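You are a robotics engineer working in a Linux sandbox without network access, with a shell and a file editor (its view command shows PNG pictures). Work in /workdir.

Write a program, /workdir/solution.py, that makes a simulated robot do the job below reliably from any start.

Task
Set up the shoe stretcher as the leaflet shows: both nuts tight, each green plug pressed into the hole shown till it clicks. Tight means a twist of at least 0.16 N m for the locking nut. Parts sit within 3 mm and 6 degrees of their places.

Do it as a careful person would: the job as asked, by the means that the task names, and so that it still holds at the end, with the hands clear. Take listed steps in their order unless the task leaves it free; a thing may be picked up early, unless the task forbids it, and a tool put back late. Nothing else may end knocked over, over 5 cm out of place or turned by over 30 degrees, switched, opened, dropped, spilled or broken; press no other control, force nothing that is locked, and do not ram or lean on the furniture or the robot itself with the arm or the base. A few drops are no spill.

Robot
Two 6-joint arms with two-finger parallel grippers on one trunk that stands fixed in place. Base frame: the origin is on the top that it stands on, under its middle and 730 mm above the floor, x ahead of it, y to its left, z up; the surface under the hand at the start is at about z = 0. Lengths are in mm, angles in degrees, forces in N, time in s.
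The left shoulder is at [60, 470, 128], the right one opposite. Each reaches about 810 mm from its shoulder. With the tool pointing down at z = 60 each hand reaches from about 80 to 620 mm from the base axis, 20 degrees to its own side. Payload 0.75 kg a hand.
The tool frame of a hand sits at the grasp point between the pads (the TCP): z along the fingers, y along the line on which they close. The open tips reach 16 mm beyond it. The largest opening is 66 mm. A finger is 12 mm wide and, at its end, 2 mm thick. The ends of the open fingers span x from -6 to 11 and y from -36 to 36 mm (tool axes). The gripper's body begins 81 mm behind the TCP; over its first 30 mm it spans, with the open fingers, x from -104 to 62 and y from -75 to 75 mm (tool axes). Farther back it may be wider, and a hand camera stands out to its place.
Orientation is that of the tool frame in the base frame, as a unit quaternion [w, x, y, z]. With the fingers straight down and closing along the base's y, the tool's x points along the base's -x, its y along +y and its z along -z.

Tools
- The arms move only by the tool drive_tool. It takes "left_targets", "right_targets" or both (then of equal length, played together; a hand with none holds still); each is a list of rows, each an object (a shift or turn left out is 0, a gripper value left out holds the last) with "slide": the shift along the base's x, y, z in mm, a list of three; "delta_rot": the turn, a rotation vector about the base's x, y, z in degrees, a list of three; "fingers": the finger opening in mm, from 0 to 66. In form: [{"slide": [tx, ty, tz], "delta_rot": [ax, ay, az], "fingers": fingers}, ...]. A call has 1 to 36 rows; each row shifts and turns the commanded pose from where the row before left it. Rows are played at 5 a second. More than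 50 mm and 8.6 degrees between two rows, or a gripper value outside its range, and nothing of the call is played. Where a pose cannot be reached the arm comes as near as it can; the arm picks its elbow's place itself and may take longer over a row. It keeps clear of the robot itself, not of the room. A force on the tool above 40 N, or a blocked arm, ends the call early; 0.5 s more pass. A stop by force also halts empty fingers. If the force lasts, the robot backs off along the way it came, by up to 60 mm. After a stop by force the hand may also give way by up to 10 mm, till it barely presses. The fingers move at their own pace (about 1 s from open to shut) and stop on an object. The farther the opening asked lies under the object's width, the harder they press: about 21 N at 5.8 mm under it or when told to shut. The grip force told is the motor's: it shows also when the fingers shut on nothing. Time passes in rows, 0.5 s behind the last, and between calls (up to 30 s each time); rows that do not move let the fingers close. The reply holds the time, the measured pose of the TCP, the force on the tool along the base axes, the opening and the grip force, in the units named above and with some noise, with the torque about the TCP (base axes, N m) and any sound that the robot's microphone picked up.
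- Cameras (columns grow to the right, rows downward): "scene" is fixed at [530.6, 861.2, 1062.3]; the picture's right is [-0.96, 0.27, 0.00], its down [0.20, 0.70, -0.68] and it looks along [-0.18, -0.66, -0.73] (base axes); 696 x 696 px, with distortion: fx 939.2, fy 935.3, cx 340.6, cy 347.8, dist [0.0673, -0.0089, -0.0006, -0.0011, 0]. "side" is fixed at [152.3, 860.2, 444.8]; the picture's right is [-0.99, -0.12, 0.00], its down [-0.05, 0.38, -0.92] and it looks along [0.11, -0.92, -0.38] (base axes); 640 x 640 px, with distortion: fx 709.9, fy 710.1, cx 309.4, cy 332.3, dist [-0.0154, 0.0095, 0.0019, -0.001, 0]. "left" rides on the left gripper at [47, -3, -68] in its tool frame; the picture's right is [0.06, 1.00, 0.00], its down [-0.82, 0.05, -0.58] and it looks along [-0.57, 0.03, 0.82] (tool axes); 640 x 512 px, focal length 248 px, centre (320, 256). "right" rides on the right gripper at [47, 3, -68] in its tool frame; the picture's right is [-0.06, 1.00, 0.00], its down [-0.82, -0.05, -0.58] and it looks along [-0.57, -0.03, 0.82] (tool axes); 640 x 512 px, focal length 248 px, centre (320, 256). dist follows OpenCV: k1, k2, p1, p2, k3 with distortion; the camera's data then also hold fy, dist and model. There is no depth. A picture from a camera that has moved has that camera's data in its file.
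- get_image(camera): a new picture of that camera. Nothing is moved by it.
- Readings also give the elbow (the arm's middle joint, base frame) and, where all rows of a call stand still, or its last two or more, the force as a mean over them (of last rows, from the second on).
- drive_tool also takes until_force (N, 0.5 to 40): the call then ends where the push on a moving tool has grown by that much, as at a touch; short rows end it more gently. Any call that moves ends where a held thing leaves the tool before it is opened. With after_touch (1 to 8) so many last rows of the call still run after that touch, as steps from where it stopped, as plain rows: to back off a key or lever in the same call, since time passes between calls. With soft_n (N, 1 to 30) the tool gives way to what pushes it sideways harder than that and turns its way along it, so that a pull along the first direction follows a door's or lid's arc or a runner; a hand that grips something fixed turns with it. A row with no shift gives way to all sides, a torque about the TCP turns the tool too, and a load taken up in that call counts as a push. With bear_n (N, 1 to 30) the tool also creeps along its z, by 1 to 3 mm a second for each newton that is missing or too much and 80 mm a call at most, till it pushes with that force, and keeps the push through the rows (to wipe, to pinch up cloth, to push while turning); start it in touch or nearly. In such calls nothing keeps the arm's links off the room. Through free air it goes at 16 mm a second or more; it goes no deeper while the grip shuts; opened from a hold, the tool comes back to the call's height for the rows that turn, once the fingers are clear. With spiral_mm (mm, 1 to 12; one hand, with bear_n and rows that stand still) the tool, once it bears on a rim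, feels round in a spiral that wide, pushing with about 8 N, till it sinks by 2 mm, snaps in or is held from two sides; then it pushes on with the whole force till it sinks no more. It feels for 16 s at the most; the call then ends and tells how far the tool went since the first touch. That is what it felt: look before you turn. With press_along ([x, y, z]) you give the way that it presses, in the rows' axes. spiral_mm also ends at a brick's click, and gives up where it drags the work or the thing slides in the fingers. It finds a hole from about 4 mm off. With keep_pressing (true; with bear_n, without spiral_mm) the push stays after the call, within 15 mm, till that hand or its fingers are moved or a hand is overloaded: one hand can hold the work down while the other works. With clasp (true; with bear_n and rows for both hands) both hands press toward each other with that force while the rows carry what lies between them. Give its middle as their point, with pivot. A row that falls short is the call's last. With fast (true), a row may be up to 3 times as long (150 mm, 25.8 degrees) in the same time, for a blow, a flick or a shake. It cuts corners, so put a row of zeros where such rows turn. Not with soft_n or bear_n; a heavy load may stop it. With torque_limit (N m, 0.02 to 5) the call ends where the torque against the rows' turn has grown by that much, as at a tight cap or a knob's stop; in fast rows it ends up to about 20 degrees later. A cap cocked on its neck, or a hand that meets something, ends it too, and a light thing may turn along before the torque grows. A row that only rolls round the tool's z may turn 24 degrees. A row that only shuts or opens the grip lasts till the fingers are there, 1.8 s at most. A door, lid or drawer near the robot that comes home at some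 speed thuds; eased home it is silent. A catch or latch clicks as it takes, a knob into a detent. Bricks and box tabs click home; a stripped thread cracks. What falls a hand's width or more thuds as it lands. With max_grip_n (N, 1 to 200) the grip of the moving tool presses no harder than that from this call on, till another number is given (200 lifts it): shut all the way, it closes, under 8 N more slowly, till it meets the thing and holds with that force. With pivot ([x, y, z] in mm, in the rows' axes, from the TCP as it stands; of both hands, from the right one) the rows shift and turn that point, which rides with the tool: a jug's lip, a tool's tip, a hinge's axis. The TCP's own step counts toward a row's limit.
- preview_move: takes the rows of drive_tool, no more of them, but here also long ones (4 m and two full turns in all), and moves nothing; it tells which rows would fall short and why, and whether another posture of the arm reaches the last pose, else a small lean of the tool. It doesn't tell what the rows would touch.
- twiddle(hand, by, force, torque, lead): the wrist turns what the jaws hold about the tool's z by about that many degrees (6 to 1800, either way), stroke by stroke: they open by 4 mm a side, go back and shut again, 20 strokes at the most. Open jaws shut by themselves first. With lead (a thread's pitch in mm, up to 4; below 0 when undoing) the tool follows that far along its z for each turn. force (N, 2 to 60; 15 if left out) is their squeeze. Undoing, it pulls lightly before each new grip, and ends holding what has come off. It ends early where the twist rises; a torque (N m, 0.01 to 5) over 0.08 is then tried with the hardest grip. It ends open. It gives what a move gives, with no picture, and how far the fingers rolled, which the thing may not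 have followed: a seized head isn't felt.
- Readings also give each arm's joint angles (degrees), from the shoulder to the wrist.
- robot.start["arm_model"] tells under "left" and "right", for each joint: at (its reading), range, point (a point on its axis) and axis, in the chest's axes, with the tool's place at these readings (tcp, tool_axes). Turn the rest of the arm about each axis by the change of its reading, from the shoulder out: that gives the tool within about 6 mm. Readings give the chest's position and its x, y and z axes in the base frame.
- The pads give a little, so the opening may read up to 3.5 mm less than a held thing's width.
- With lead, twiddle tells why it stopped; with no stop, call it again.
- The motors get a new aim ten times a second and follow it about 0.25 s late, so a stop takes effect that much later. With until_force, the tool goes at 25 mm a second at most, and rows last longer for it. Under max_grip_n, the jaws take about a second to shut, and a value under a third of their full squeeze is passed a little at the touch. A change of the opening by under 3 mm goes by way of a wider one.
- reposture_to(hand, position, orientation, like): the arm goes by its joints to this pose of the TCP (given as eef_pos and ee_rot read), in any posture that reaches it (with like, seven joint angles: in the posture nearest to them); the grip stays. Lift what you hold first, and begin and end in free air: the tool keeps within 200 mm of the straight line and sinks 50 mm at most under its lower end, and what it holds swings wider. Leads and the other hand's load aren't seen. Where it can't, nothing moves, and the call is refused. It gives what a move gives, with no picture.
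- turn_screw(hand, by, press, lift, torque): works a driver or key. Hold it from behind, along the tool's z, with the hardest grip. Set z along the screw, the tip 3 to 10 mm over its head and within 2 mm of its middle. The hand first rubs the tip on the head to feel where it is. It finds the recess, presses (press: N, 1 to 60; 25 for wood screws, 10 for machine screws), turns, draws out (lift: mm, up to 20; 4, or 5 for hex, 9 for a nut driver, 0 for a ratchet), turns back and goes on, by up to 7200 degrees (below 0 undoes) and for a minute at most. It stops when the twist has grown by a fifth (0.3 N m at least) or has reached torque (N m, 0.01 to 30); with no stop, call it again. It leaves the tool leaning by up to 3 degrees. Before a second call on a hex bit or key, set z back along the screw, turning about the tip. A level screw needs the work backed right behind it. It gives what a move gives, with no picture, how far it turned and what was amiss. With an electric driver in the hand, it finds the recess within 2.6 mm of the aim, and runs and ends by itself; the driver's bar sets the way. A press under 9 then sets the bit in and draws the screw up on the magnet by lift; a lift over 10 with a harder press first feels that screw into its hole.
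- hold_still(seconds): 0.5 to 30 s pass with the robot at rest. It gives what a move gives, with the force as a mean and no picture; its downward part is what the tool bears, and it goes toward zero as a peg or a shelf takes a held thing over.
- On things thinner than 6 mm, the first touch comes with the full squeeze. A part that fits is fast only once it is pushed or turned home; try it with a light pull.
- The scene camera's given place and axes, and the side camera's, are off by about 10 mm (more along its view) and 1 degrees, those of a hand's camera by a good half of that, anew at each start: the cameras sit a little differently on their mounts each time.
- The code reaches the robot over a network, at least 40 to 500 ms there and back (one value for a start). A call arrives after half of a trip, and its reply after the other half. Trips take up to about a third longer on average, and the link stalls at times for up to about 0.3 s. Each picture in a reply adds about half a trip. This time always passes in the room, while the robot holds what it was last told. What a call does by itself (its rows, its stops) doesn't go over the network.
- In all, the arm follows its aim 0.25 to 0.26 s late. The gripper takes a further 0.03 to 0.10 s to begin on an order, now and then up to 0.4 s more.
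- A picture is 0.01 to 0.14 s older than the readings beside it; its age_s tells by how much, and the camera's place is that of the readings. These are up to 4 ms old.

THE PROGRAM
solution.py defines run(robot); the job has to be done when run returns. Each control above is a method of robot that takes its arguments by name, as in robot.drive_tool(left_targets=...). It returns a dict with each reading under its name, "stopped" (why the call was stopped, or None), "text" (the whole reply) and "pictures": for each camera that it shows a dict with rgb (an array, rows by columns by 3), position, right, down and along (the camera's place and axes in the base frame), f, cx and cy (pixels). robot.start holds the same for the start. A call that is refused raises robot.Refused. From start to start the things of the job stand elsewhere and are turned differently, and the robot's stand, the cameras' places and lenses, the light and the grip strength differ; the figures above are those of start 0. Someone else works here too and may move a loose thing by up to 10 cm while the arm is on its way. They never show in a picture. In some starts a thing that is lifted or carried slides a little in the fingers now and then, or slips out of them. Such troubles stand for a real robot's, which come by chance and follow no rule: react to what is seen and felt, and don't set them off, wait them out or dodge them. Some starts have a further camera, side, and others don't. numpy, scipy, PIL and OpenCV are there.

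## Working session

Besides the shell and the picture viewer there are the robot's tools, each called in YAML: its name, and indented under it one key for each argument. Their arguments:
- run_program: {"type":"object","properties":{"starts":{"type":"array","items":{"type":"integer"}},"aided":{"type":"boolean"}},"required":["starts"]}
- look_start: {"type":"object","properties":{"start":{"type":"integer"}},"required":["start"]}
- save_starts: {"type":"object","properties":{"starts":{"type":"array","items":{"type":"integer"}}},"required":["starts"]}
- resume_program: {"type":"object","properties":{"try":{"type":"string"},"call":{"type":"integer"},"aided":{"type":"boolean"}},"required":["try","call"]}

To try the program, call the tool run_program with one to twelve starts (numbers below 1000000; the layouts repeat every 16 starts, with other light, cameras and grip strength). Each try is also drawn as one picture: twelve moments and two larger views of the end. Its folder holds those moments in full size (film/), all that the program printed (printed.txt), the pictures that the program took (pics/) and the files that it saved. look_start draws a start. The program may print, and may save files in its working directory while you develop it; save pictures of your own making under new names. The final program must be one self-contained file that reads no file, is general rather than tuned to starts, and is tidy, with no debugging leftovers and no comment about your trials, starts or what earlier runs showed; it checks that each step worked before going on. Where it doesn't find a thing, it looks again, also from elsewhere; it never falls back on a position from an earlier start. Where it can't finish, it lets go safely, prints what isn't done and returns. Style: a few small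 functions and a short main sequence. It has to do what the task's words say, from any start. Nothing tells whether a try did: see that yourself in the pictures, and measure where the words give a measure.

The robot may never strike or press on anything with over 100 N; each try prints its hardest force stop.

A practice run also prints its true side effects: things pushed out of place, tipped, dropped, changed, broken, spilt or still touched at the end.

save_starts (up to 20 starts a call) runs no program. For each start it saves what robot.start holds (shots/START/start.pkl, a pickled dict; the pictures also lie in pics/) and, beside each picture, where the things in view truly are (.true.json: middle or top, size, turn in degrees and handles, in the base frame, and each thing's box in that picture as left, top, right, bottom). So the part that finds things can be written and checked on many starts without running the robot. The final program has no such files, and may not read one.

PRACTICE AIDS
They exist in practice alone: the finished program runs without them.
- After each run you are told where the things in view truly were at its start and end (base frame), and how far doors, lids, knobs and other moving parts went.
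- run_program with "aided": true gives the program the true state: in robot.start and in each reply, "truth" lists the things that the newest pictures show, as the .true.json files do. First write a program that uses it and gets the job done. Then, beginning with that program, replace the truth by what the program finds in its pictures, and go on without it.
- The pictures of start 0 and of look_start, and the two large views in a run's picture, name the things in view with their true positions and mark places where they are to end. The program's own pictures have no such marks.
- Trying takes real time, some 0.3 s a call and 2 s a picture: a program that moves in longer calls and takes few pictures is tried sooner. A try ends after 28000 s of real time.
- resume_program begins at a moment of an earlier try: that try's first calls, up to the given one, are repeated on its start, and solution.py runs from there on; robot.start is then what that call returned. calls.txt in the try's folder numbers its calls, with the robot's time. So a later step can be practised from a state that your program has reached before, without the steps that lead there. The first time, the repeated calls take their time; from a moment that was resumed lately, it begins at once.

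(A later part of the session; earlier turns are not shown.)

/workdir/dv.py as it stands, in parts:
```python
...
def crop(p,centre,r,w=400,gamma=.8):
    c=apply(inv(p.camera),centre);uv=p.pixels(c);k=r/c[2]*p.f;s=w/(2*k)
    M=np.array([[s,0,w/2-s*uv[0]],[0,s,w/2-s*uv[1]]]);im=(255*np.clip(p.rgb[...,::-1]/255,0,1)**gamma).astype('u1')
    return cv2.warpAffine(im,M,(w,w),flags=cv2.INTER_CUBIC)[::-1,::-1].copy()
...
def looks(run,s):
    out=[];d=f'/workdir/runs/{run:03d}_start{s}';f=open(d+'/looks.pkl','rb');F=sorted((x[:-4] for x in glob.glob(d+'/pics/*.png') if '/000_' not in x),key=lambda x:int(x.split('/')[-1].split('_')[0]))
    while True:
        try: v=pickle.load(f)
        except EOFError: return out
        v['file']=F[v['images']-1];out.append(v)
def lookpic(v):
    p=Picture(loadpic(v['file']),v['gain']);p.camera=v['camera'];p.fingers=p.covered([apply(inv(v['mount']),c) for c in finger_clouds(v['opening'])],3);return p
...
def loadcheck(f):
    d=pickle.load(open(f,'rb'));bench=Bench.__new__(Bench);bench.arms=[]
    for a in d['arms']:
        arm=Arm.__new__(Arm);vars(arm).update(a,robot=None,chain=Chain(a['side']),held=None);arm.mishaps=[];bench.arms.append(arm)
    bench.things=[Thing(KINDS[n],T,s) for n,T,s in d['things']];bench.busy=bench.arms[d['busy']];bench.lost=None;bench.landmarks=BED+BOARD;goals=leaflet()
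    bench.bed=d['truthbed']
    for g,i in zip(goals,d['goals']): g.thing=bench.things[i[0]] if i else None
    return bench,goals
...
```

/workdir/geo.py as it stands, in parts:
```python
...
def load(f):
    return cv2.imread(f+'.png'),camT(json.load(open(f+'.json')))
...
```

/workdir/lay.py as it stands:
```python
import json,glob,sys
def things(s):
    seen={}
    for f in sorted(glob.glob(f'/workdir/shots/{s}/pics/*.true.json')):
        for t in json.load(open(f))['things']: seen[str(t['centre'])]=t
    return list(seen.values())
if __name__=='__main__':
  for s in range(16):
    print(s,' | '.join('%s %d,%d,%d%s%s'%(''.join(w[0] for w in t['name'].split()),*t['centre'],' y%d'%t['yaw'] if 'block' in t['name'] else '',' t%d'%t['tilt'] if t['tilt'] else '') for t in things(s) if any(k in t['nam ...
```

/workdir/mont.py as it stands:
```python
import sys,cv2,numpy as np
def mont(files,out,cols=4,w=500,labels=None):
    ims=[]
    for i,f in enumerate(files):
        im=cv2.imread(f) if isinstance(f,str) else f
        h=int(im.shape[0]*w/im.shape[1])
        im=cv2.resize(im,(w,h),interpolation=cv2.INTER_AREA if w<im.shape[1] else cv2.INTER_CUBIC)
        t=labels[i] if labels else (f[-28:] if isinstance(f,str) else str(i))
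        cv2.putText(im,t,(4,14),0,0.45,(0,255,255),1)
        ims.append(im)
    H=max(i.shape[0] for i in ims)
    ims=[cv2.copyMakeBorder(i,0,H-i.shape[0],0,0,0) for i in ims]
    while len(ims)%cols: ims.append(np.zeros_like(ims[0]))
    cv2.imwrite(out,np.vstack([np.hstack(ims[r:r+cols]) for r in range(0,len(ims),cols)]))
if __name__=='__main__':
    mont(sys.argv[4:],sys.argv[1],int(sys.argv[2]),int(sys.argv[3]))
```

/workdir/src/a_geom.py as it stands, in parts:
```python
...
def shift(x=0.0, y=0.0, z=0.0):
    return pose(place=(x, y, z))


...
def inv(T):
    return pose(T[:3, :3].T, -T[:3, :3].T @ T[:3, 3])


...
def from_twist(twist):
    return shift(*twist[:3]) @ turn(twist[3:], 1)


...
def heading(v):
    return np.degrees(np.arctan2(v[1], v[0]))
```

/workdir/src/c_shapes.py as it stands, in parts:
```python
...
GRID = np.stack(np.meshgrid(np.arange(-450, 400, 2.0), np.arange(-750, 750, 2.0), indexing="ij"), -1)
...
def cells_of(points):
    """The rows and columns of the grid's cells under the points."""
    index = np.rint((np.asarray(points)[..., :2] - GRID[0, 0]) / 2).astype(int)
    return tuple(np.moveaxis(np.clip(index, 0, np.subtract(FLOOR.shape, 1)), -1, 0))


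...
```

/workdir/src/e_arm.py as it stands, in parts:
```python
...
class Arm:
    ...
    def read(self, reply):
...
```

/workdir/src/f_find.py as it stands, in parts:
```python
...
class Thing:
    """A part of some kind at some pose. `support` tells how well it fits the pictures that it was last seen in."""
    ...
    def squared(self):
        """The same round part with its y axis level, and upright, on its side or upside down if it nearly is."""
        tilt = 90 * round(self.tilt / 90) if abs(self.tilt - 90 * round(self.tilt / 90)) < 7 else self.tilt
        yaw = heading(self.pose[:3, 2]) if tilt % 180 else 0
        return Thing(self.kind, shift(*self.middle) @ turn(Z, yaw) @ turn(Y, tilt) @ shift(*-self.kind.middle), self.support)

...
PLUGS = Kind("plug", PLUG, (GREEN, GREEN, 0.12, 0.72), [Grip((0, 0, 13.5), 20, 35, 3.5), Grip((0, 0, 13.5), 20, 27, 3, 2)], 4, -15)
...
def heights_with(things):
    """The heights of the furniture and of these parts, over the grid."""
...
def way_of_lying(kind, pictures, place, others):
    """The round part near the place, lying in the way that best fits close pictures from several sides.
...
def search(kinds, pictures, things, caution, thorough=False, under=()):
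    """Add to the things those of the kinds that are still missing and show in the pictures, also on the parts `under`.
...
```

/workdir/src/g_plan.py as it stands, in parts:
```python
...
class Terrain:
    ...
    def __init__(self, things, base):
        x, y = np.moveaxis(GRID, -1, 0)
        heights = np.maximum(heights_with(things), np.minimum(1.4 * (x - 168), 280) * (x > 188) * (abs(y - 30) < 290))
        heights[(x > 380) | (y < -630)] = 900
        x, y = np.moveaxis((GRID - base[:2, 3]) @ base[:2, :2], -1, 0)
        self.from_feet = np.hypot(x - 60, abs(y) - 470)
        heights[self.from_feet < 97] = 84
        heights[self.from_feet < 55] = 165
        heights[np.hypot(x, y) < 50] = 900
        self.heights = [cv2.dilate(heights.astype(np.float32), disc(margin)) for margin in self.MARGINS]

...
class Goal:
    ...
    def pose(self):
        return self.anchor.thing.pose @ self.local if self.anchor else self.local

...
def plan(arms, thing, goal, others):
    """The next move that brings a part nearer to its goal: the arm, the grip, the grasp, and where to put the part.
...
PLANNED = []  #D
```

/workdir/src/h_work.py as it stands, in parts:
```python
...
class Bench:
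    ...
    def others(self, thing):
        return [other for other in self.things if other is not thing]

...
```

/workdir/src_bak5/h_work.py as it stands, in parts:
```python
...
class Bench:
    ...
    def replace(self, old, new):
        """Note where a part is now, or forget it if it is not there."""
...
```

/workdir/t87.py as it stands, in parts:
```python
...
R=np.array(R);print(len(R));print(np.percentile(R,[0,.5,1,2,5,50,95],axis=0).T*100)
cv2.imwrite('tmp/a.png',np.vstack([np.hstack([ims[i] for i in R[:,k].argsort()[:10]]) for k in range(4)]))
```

```bash
cd /workdir && cat > t90.py <<'EOF'
import glob,re
for f in sorted(glob.glob('runs/03[3-7]_*/log.txt')):
    kind=None
    for l in open(f):
        m=re.match(r'  move t\d+ (.*) (left|right) \[',l)
        if m: kind=m.group(1)
        m=re.search(r'held sup ([\d.]+)',l)
        if m and float(m.group(1))<{'locking nut':0.6,'plug':0.8}.get(kind,0.75): print(f[5:18],kind,l.strip()[:200])
EOF
python3 t90.py
```

```text
035_start236/ locking nut #58 held sup 0.59 d [-0.3  0.2  2.3 -0.4  2.8 -0.4] off [-1.1 -0.7 19.5 -2.   1.9  0.4] | true [0.8 0.5 2.5] t2 y128
035_start236/ locking nut #59 held sup 0.57 d [-0.1  0.2  0.3 -0.1 -0.  -0.1] off [-0.8  0.3  8.8 -0.   0.4  0.1] | true [ 0.7 -0.3  3.2] t4 y127
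035_start236/ locking nut #66 held sup 0.59 d [-0.1 -0.1 -0.6 -0.2 -1.1 -0.1] off [-0.7 -0.4 29.8  0.2  1.   0.1] | true [ 0.6 -0.6  2.2] t1 y-53
035_start251/ locking nut #50 held sup 0.59 d [ 0.   0.  -0.8  0.  -0.1 -0. ] off [ 0.2  0.9 33.  -0.6 -0.2  0.2] | true [ 0.8 -1.  -0. ] t1 y-138
036_start123/ locking nut #50 held sup 0.57 d [ 0.6 -0.1  0.1  0.1  0.7  0. ] off [ 1.8 -0.5 33.6 -0.8 -1.4  0.1] | true [ 0.4 -0.6  0.4] t1 y-135
036_start123/ locking nut #51 held sup 0.59 d [-0.2 -0.1  0.3  0.1 -0.8  0.1] off [-0.6  1.  15.   0.2  0.7  0.1] | true [-0.5 -1.   0. ] t1 y-135
036_start124/ locking nut #58 held sup 0.54 d [-0.6  0.1 -0.9 -0.2 -0.3 -0.1] off [ 2.2  3.2 22.9  0.8  0.4  0.1] | true [-0.3 -1.1  0.1] t1 y128
036_start124/ locking nut #59 held sup 0.57 d [ 0.  -0.1  2.2  0.1  3.9  0.1] off [-1.3 -1.1  6.8 -3.2  1.8 -0.1] | true [ 0.1 -0.4  1.2] t2 y128
036_start124/ locking nut #66 held sup 0.54 d [-0.6 -0.1 -0.2 -0.1 -0.9  0. ] off [-0.9  2.7 28.1  0.3  0.8  0.2] | true [-0.2 -0.7  1.9] t1 y-53
036_start124/ locking nut #67 held sup 0.59 d [ 0.1 -0.1 -0.2 -0.1  0.1 -0. ] off [ 0.5  0.4 14.4 -0.2 -0.1 -0.1] | true [ 0.5 -1.4  1.6] t2 y-53
036_start125/ locking nut #56 held sup 0.56 d [ 0.3 -0.1  0.4 -0.2  1.3 -0.1] off [ 0.4 -0.1 29.5 -1.3 -1.4  0.1] | true [-0.3 -0.1  1.5] t1 y102
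036_start129/ locking nut #66 held sup 0.54 d [-0.2 -0.1  0.1  0.1  0.1  0. ] off [-0.6  2.7 30.4  0.1 -0.1 -0. ] | true [ 0.6  0.3 -0.4] t1 y-150
036_start129/ locking nut #67 held sup 0.57 d [-0.1 -0.1  0.1 -0.1 -0.1 -0.1] off [-0.8 -0.8 13.7  0.1  0.3  0.1] | true [-0.2 -0.2 -0.7] t1 y-149
036_start131/ pale heel block #19 held sup 0.73 d [ 0.7  0.2  0.1 -0.3  1.6 -1.2] off [-0.4  0.4 77.3 -0.4 -1.8  0.6] | true [-0.8  0.5 -1.4] t0 y-90
036_start131/ pale heel block #20 held sup 0.73 d [ 0.2  0.  -0.1 -0.1  0.6  0. ] off [ 0.4  1.3 60.4  0.1 -0.5  0.1] | true [-0.   0.7 -1.4] t2 y-90
036_start131/ locking nut #50 held sup 0.48 d [ 0.4  0.2 -0.1  0.   0.4  0. ] off [ 0.2  0.7 31.8 -0.1 -0.4 -0.2] | true [ 0.9 -0.7  0.2] t1 y90
036_start131/ locking nut #51 held sup 0.47 d [ 0.2  0.1 -0.  -0.   0.   0.1] off [-0.3  0.7 12.4  0.3  0.2 -0.4] | true [ 0.3 -0.6  0.6] t1 y90
036_start131/ locking nut #52 held sup 0.51 d [ 0.   0.1  0.1 -0.1 -0.   0. ] off [-1.2  2.  22.9  0.6  0.5  0. ] | true [ 1.1 -0.9  1.1] t1 y90
036_start131/ locking nut #53 held sup 0.46 d [-0.1 -0.1  0.2 -0.2  0.  -0.1] off [ 0.2  1.3  9.9  0.2  0.1 -0.4] | true [ 0.8 -1.3  1.1] t1 y89
037_start124/ locking nut #77 held sup 0.59 d [ 0.3 -0.1 -0.1 -0.   0.  -0. ] off [-0.2  0.3  7.2  0.4  0.3  0.2] | true [ 0.2 -0.2  0.8] t7 y128
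037_start124/ locking nut #84 held sup 0.55 d [-0.2 -0.1 -1.1 -0.2 -3.7 -0.1] off [-0.   0.5 30.2  1.4  3.   0.1] | true [ 0.6 -1.3  0.9] t1 y-53
037_start125/ locking nut #54 held sup 0.57 d [ 0.1 -0.  -0.1 -0.1  0.7 -0.2] off [-0.2  0.5 30.6 -0.8 -0.9  0.2] | true [ 0.4 -0.6  1.4] t1 y103
037_start125/ locking nut #55 held sup 0.56 d [ 0.1  0.1 -0.3  0.1  0.5 -0. ] off [-0.5  0.3 10.1  0.   0.1  0.2] | true [ 0.5 -0.3  0.9] t1 y103
037_start129/ locking nut #69 held sup 0.52 d [ 0.2 -0.1  0.5 -0.1 -0.4  0.1] off [ 2.4  1.3 28.8 -0.1  0.2  0. ] | true [ 0.5 -0.4  0.2] t1 y-49
037_start129/ locking nut #70 held sup 0.56 d [-0.3 -0.1  0.3  0.1 -0.5  0.1] off [-0.9 -0.4 17.6  0.7  0.3 -0.3] | true [ 0.9 -0.5  0.4] t1 y-49
037_start131/ locking nut #55 held sup 0.47 d [-0.  -0.   0.1  0.1  0.4  0.1] off [-0.9 -0.5 30.1 -0.1 -0.4 -0.2] | true [-0.1 -0.5 -0.1] t1 y88
037_start131/ locking nut #56 held sup 0.48 d [-0.2 -0.1  0.2 -0.3  1.   0. ] off [ 0.2  0.1 17.2 -1.1 -0.2 -0.1] | true [-0.1 -0.2  0.8] t1 y88
037_start131/ locking nut #57 held sup 0.47 d [ 0.   0.2 -0.8  0.2 -2.3  0.5] off [-0.9  1.1 21.1  1.3  2.5 -0.4] | true [-0.5  0.  -0.1] t0 y88
037_start131/ locking nut #58 held sup 0.47 d [-0.3 -0.1  0.3 -0.4  0.4 -0.2] off [ 0.8  0.8 16.9 -0.6 -0.5 -0.2] | true [0.2 0.2 0.1] t1 y88
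037_start131/ locking nut #59 held sup 0.55 d [-0.2  0.2  0.4  0.3  0.5  0.1] off [-0.8  0.6 24.  -0.1  0.2 -0. ] | true [-1.3  0.4  1. ] t0 y-92
037_start131/ locking nut #60 held sup 0.59 d [ 0.  -0.   0.2  0.1  0.1  0.1] off [ 0.3 -0.2  9.2 -0.1  0.4 -0.1] | true [-1.4  0.2  1.8] t0 y-92
037_start96/l pale heel block #19 held sup 0.74 d [ 1.3 -0.1  0.5  0.3  0.3  0.1] off [-2.6 -0.8 77.   0.1 -0.7 -0.3] | true [ 0.  -0.2 -1.1] t0 y-90
037_start96/l pale heel block #20 held sup 0.71 d [ 0.1  0.1  0.   0.   0.2 -0.2] off [-1.3  0.9 58.   0.8 -0.3  0.3] | true [-0.3  0.4 -1. ] t1 y-90
037_start96/l locking nut #71 held sup 0.55 d [-0.4 -0.1 -0.2 -0.1 -0.9  0. ] off [-3.4  0.7 32.1  0.1  0.6 -0.4] | true [ 0.3 -0.7 -0.1] t1 y42
037_start96/l locking nut #72 held sup 0.59 d [-0.2  0.  -0.1 -0.  -0.7 -0. ] off [-1.1  0.2 13.7  0.4  0.4 -0. ] | true [ 0.1 -0.1  0.3] t1 y42
```

```bash
cd /workdir; ls shots | wc -l; python3 - <<'EOF'
import json,glob
seen=set()
for d in sorted(glob.glob('shots/*'),key=lambda s:int(s.split('/')[1])):
    s=int(d.split('/')[1])
    for f in glob.glob(d+'/pics/*scene*.true.json'):
        T=json.load(open(f))
        T=T if isinstance(T,list) else T.get('things',T)
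        for t in T:
            if 'leaf' in t['name'] or 'card' in t['name']:
                k=(s%16,tuple(t['centre']),tuple(t['size']),t['yaw'],t.get('tilt'))
                if k not in seen: seen.add(k);print(s,t['name'],k)
EOF
```

```text
116
0 shoe stretcher leaflet (0, (628.0, -26.0, 133.0), (420.0, 193.0, 265.0), -92.0, 0)
1 shoe stretcher leaflet (1, (630.0, -55.0, 133.0), (420.0, 193.0, 265.0), -90.0, 0)
2 shoe stretcher leaflet (2, (620.0, 90.0, 133.0), (420.0, 193.0, 265.0), -90.0, 0)
3 shoe stretcher leaflet (3, (619.0, -44.0, 133.0), (420.0, 193.0, 265.0), -90.0, 0)
4 shoe stretcher leaflet (4, (636.0, -75.0, 133.0), (420.0, 193.0, 265.0), -90.0, 0)
5 shoe stretcher leaflet (5, (634.0, -46.0, 133.0), (420.0, 193.0, 265.0), -92.0, 0)
6 shoe stretcher leaflet (6, (633.0, -2.0, 133.0), (420.0, 193.0, 265.0), -91.0, 0)
7 shoe stretcher leaflet (7, (630.0, -55.0, 133.0), (420.0, 193.0, 265.0), -90.0, 0)
8 shoe stretcher leaflet (8, (638.0, -28.0, 133.0), (420.0, 193.0, 265.0), -91.0, 0)
9 shoe stretcher leaflet (9, (617.0, -25.0, 133.0), (420.0, 193.0, 265.0), -90.0, 0)
10 shoe stretcher leaflet (10, (630.0, -55.0, 133.0), (420.0, 193.0, 265.0), -90.0, 0)
11 shoe stretcher leaflet (11, (638.0, -47.0, 133.0), (420.0, 193.0, 265.0), -91.0, 0)
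12 shoe stretcher leaflet (12, (625.0, -49.0, 133.0), (420.0, 193.0, 265.0), -90.0, 0)
14 shoe stretcher leaflet (14, (633.0, -85.0, 133.0), (420.0, 193.0, 265.0), -90.0, 0)
15 shoe stretcher leaflet (15, (633.0, -13.0, 133.0), (420.0, 193.0, 265.0), -91.0, 0)
100 shoe stretcher leaflet (4, (636.0, -76.0, 133.0), (420.0, 193.0, 265.0), -90.0, 0)
200 shoe stretcher leaflet (8, (638.0, -29.0, 133.0), (420.0, 193.0, 265.0), -91.0, 0)
205 shoe stretcher leaflet (13, (632.0, -81.0, 133.0), (420.0, 193.0, 265.0), -91.0, 0)
```

```bash
cd /workdir && grep -n -B8 -A12 "cannot be gripped" runs/036_start129/log.txt | cut -c1-220; cat t42.py; cat dv.py
```

```text
606-GOAL plug t1644
607-CHECK call 1056 cpu 88
608-      look#184 left sup 0.72 n 151 [-0.2 -0.2 -0.6 -0.2  0.1 -0. ] moving 0.98
609-      sunk 0.95 0.72 [0.1 0.5 0. ]
610-    #184 plug sup 0.95 at [168.2 206.8  19.5] t139 d [ 2.8 -1.6 -6. ] | true [-0.  -0.8  0.8] t139
611-      look#185 left sup 0.76 n 175 [ 0.5  0.1  0.2 -0.1 -0.1 -0.2] moving 0.40
612-      sunk 0.90 0.79 [-0.1  0.2 -0.3]
613-    #187 plug sup 0.90 at [167.8 204.7  19.8] t141 d [ 0.6  1.2 -0. ] | true [-0.4 -1.2  0.7] t139
614:  TROUBLE the plug cannot be gripped
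615-      look#189 right sup 0.96 n 168 [ 0.3 -0.5 -0.2 -0.   0.1 -0.1] moving 1.22
616-    #189 long pale toe block sup 1.02 at [10.2 62.8 40. ] t1 d [ 0.1  0.2 -0.7 -0.2  0.1  0.2] | true [ 0.7  0.  -0.1] t0 y-90
617-CHECK call 1084 cpu 93
618-      look#192 left sup 0.76 n 191 [ 0.3  0.  -0.4 -0.1  0.  -0.2] moving 0.59
619-      sunk 0.90 0.79 [ 0.7  1.5 -1.9]
620-    #192 plug sup 0.90 at [167.  202.8  21.2] t142 d [-0.6 -1.   1.4] | true [ 0.3  0.1 -0.7] t139
621-  move t1728 plug left [  36.3    1.7    0.6 -165.     0. ] [176. 202.  10.] -> [  0. 316.  34.] tilt 142
622-    #193 plug sup 0.89 at [165.9 205.6  21.8] t142 d [-1.1  2.7  0.5] | true [ 1.4 -2.6 -1.3] t139
623-    #194 plug sup 0.90 at [166.1 206.   20.7] t139 d [ 0.7  0.1 -0.7] | true [ 0.8 -2.8 -0.5] t139
624-    at [-0.6 -0.1 -1.7 -0.2 -0.1 -0.3]
625-    shut [-1.3 -0.7 -2.2 -0.2  0.2 -0.3] open 18.7 grip 25.4 F [-0.6 -0.1  1.1]
626-    #195 held sup 0.81 d [-0.9  0.2  0.6  0.5  2.4  0.1] off [ 2.8 -2.3 23.   0.9  2.1 -0.2] | true [-0.4 -0.9  1.1] t179
# Monte Carlo: things displaced by up to 100 mm -> can they be gripped?
from dv import *
from lay import things as layout
def truth_bed(truth):
    t=[t for t in truth if 'bed' in t['name']]
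    return shift(t[0]['centre'][0],t[0]['centre'][1],0)@turn(Z,t[0]['yaw']+90)
class R_:
    Refused=KeyError
    def reposture_to(s,**k): raise KeyError
def world(s):
    R=R_();R.start=pickle.load(open(f'shots/{s}/start.pkl','rb'));L=layout(s);bed=truth_bed(L)
    arms=[Arm(R,'left',1),Arm(R,'right',-1)]
    for a in arms: a.base=inv(bed)
    things=[]
    for t in L:
        if t['name'] in KINDS:
            k=KINDS[t['name']];T=true_pose(t,bed)
            if t['tilt']==139: t['tilt']=168;T[0,3]=179
            if k.round and t['tilt']>5: T=k.resting(turn(Y,t['tilt'])[:3,2],np.random.RandomState(s).uniform(0,360),np.r_[T[:2,3],FLOOR[cells_of(T[:3,3])]])
            things.append(Thing(k,T))
    return arms,things
if __name__=='__main__':
  rng=np.random.default_rng(int(sys.argv[1]));stat={};GAP=float(sys.argv[2])
  for s in range(16):
    arms,things=world(s);goals=leaflet();t0=time.process_time();out=''
    for g in goals:
        th=max([t for t in things if t.kind is g.kind and all(t is not h.thing for h in goals)],key=lambda t:g.pose[1,3]*t.middle[1]);things.remove(th)
        ter=Terrain(things,arms[0].base);m=plan(arms,th,g,things);out+=' %s%.0f%s'%(m[0].name[0],PLANNED[0],"'"*PLANNED[4]) if m else ' NONE'
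        for n in range(3):
            for _ in range(200):
                d=rng.uniform(20,100);a=rng.uniform(0,6.28);T=shift(d*np.cos(a),d*np.sin(a))@th.pose
                P=apply(T,th.kind.skin);h=cv2.dilate(ter.heights[0],disc(int(GAP)))[cells_of(P)];h0=ter.heights[0][cells_of(P)]
                if np.ptp(h0)<1 and h.max()<=h0.max()<20: break
            else: continue
            T=shift(z=h0.max()-P[:,2].min())@T;m=plan(arms,Thing(th.kind,T),g,things)
            key=th.kind.name.split()[-2] if 'block' in th.kind.name else th.kind.name
            stat.setdefault(key,[]).append(-1 if not m else PLANNED[4])
            if not m: out+=' [%s %s]'%(key,Thing(th.kind,T).middle.round())
        g.thing=Thing(g.kind,g.pose);things.append(g.thing)
    print(s,'%.0fs'%(time.process_time()-t0),out,flush=True)
  print({k:(len(v),np.bincount(np.array(v)+1)) for k,v in stat.items()})
import os
os.environ['OPENBLAS_NUM_THREADS']='1'
import glob,pickle,json,time,sys
for _f in sorted(glob.glob('/workdir/src/[a-y]_*.py')): exec(compile(open(_f).read(),_f,'exec'))
from mont import mont
np.set_printoptions(precision=2, suppress=True, linewidth=200)
def camT(p): return pose(Rotation.from_matrix(np.array([p['right'],p['down'],p['along']],float).T).as_matrix(),p['position'])
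def toolT(r,h):
    q=r[h+'_ee_rot'];return pose(Rotation.from_quat([*q[1:],q[0]]).as_matrix(),r[h+'_eef_pos'])
def loadpic(f):
    d=json.load(open(f+'.json'));d['rgb']=cv2.imread(f+'.png')[...,::-1];return d
def draw(pic,items,s=1.0,pad=20,crop=False,gamma=.75):
    """items: (shape, seen_as[, screens])"""
    U=[pic.pixels(apply(it[1],outline(pic,it[0],it[1],it[2] if len(it)>2 else (),3000)[0])) for it in items]
    im=(255*np.clip(pic.rgb[...,::-1]/255,0,1)**gamma).astype('u1');x0=y0=0
    if crop is not False:
        A=np.vstack(U) if crop is True else np.array(crop)
        if len(A):
            c=(A.min(0)+A.max(0))/2;r=int(min((A.max(0)-A.min(0)).max()/2+pad,255));x0,y0=np.clip(c-r,0,pic.size-2*r).astype(int);im=im[y0:y0+2*r,x0:x0+2*r]
    if s>20: s=s/im.shape[1]
    c=cv2.resize(im,None,fx=s,fy=s,interpolation=cv2.INTER_CUBIC)
    for k,uv in enumerate(U):
        for p in (uv-[x0,y0]+.5)*s-.5: cv2.circle(c,tuple(np.round(p*8).astype(int)),5,[(255,0,255),(255,255,0),(0,0,255),(0,255,255)][k%4],-1,cv2.LINE_AA,3)
    return c
def views(run,s):
    out=[]
    for v in pickle.load(open(f'/workdir/runs/{run:03d}_start{s}/log.pkl','rb')):
        if 'rgb' not in v: continue
        p=Picture(dict(rgb=v['rgb'],f=247.7,cx=320,cy=256),v.get('gain',1.0));p.camera=v['camera'];p.fingers=np.unpackbits(v['fingers']).reshape(512,640);v['pic']=p;out.append(v)
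    return out
def crop(p,centre,r,w=400,gamma=.8):
    c=apply(inv(p.camera),centre);uv=p.pixels(c);k=r/c[2]*p.f;s=w/(2*k)
    M=np.array([[s,0,w/2-s*uv[0]],[0,s,w/2-s*uv[1]]]);im=(255*np.clip(p.rgb[...,::-1]/255,0,1)**gamma).astype('u1')
    return cv2.warpAffine(im,M,(w,w),flags=cv2.INTER_CUBIC)[::-1,::-1].copy()
KINDS={k.name:k for f in FAMILIES for k in f};KINDS['bunion plug']=PLUGS
def looks(run,s):
    out=[];d=f'/workdir/runs/{run:03d}_start{s}';f=open(d+'/looks.pkl','rb');F=sorted((x[:-4] for x in glob.glob(d+'/pics/*.png') if '/000_' not in x),key=lambda x:int(x.split('/')[-1].split('_')[0]))
    while True:
        try: v=pickle.load(f)
        except EOFError: return out
        v['file']=F[v['images']-1];out.append(v)
def lookpic(v):
    p=Picture(loadpic(v['file']),v['gain']);p.camera=v['camera'];p.fingers=p.covered([apply(inv(v['mount']),c) for c in finger_clouds(v['opening'])],3);return p
def true_pose(t,bed):
    k=KINDS[t['name']];c=(0,0,8) if k is NUTS else (0,0,11) if k is PLUGS else (2.5,0,20) if 'heel' in k.name else (k.middle[0],np.sign(k.middle[1])*18.5,26)
    return inv(bed)@shift(*t['centre'])@turn(Z,t['yaw']+90)@shift(*-np.array(c))
def note(*a): pass
def loadcheck(f):
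    d=pickle.load(open(f,'rb'));bench=Bench.__new__(Bench);bench.arms=[]
    for a in d['arms']:
        arm=Arm.__new__(Arm);vars(arm).update(a,robot=None,chain=Chain(a['side']),held=None);arm.mishaps=[];bench.arms.append(arm)
    bench.things=[Thing(KINDS[n],T,s) for n,T,s in d['things']];bench.busy=bench.arms[d['busy']];bench.lost=None;bench.landmarks=BED+BOARD;goals=leaflet()
    bench.bed=d['truthbed']
    for g,i in zip(goals,d['goals']): g.thing=bench.things[i[0]] if i else None
    return bench,goals
def rawlooks(run,s):
    out=[];f=open(f'/workdir/runs/{run:03d}_start{s}/looks.pkl','rb')
    while True:
        try: out.append(pickle.load(f))
        except EOFError: return out
```

```bash
cd /workdir && cat > t91.py <<'EOF'
from dv import *
import dv
b,goals=loadcheck('runs/036_start129/check1084.pkl')
g=[g for g in goals if g.thing is None][0]
th=min([t for t in b.things if t.kind is PLUGS],key=lambda t:np.linalg.norm(t.middle[:2]-(176,202)))
print(th.middle,th.tilt,heading(th.pose[:3,2]))
oth=b.others(th)
src=open('src/g_plan.py').read()
for back in (0,3,6):
    exec(src.replace('x, y = np.moveaxis(GRID, -1, 0)','x, y = np.moveaxis(GRID-(%d,0), -1, 0)'%back),vars(dv))
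    rng=np.random.default_rng(0);out=[]
    for k in range(12):
        M=shift(*th.middle);T=M@from_twist(rng.normal(0,1,6)*(1.5,1.5,.7,3,3,6)*(k>0))@inv(M)@th.pose
        m=dv.plan(b.arms,Thing(PLUGS,T).squared(),g,oth);out.append('%.0f%s'%(dv.PLANNED[0],"'"*dv.PLANNED[4]) if m else 'NONE')
    print(back,out,flush=True)
EOF
time python3 t91.py
```

```text
[176.42 202.71   8.62] 141.49365813368073 -13.137112385362794
0 ['38', '40', '38', '37', '39', '37', '36', '37', '40', '37', '38', '40']
3 ['37', '39', '37', '36', '38', '36', '36', '36', '38', '37', '37', '39']
6 ['36', '37', '37', '36', '37', '36', '36', '35', '37', '36', '36', '37']
real	1m3.809s
user	1m2.035s
sys	0m1.322s
```

```bash
cd /workdir && cat > t91.py <<'EOF'
from dv import *
import dv
b,goals=loadcheck('runs/036_start129/check1056.pkl')
g=[g for g in goals if g.thing is None][0]
th=min([t for t in b.things if t.kind is PLUGS],key=lambda t:np.linalg.norm(t.middle[:2]-(176,202)))
L=looks(36,129);P=[lookpic(v) for v in L if v['n'] in (182,183,184)]
ground = heights_with([other for other in b.things if not other.kind.round])[cells_of(th.middle)]
place = np.r_[th.middle[:2], min(ground, th.middle[2] - 5)]
oth=b.others(th)
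th=way_of_lying(PLUGS,P,place,oth)
print(th.middle,th.pose[:3,3],th.tilt,heading(th.pose[:3,2]))
src=open('src/g_plan.py').read()
for back in (0,3,6):
    exec(src.replace('x, y = np.moveaxis(GRID, -1, 0)','x, y = np.moveaxis(GRID-(%d,0), -1, 0)'%back),vars(dv))
    rng=np.random.default_rng(0);out=[]
    for k in range(12):
        M=shift(*th.middle);T=M@from_twist(rng.normal(0,1,6)*(1.5,1.5,.7,3,3,6)*(k>0))@inv(M)@th.pose
        m=dv.plan(b.arms,Thing(PLUGS,T).squared(),g,oth);out.append('%.0f%s'%(dv.PLANNED[0],"'"*dv.PLANNED[4]) if m else 'NONE')
    print(back,out,flush=True)
cv2.imwrite('tmp/a.png',np.hstack([crop(p,th.middle,45) for p in P]))
EOF
time python3 t91.py
```

```text
[175.84 201.49   8.64] [168.19 206.84  19.48] 139.27089416731658 -34.98568565448651
0 ['NONE', 'NONE', 'NONE', '41', 'NONE', '42', '38', "42'", 'NONE', 'NONE', "48'", 'NONE']
3 ["43'", 'NONE', "43'", '40', 'NONE', "41'", '37', '40', 'NONE', "42'", "43'", 'NONE']
6 ["40'", "41'", "42'", '38', "41'", '39', '36', '38', "42'", '40', '40', "43'"]
real	0m41.119s
user	0m40.131s
sys	0m0.915s
```

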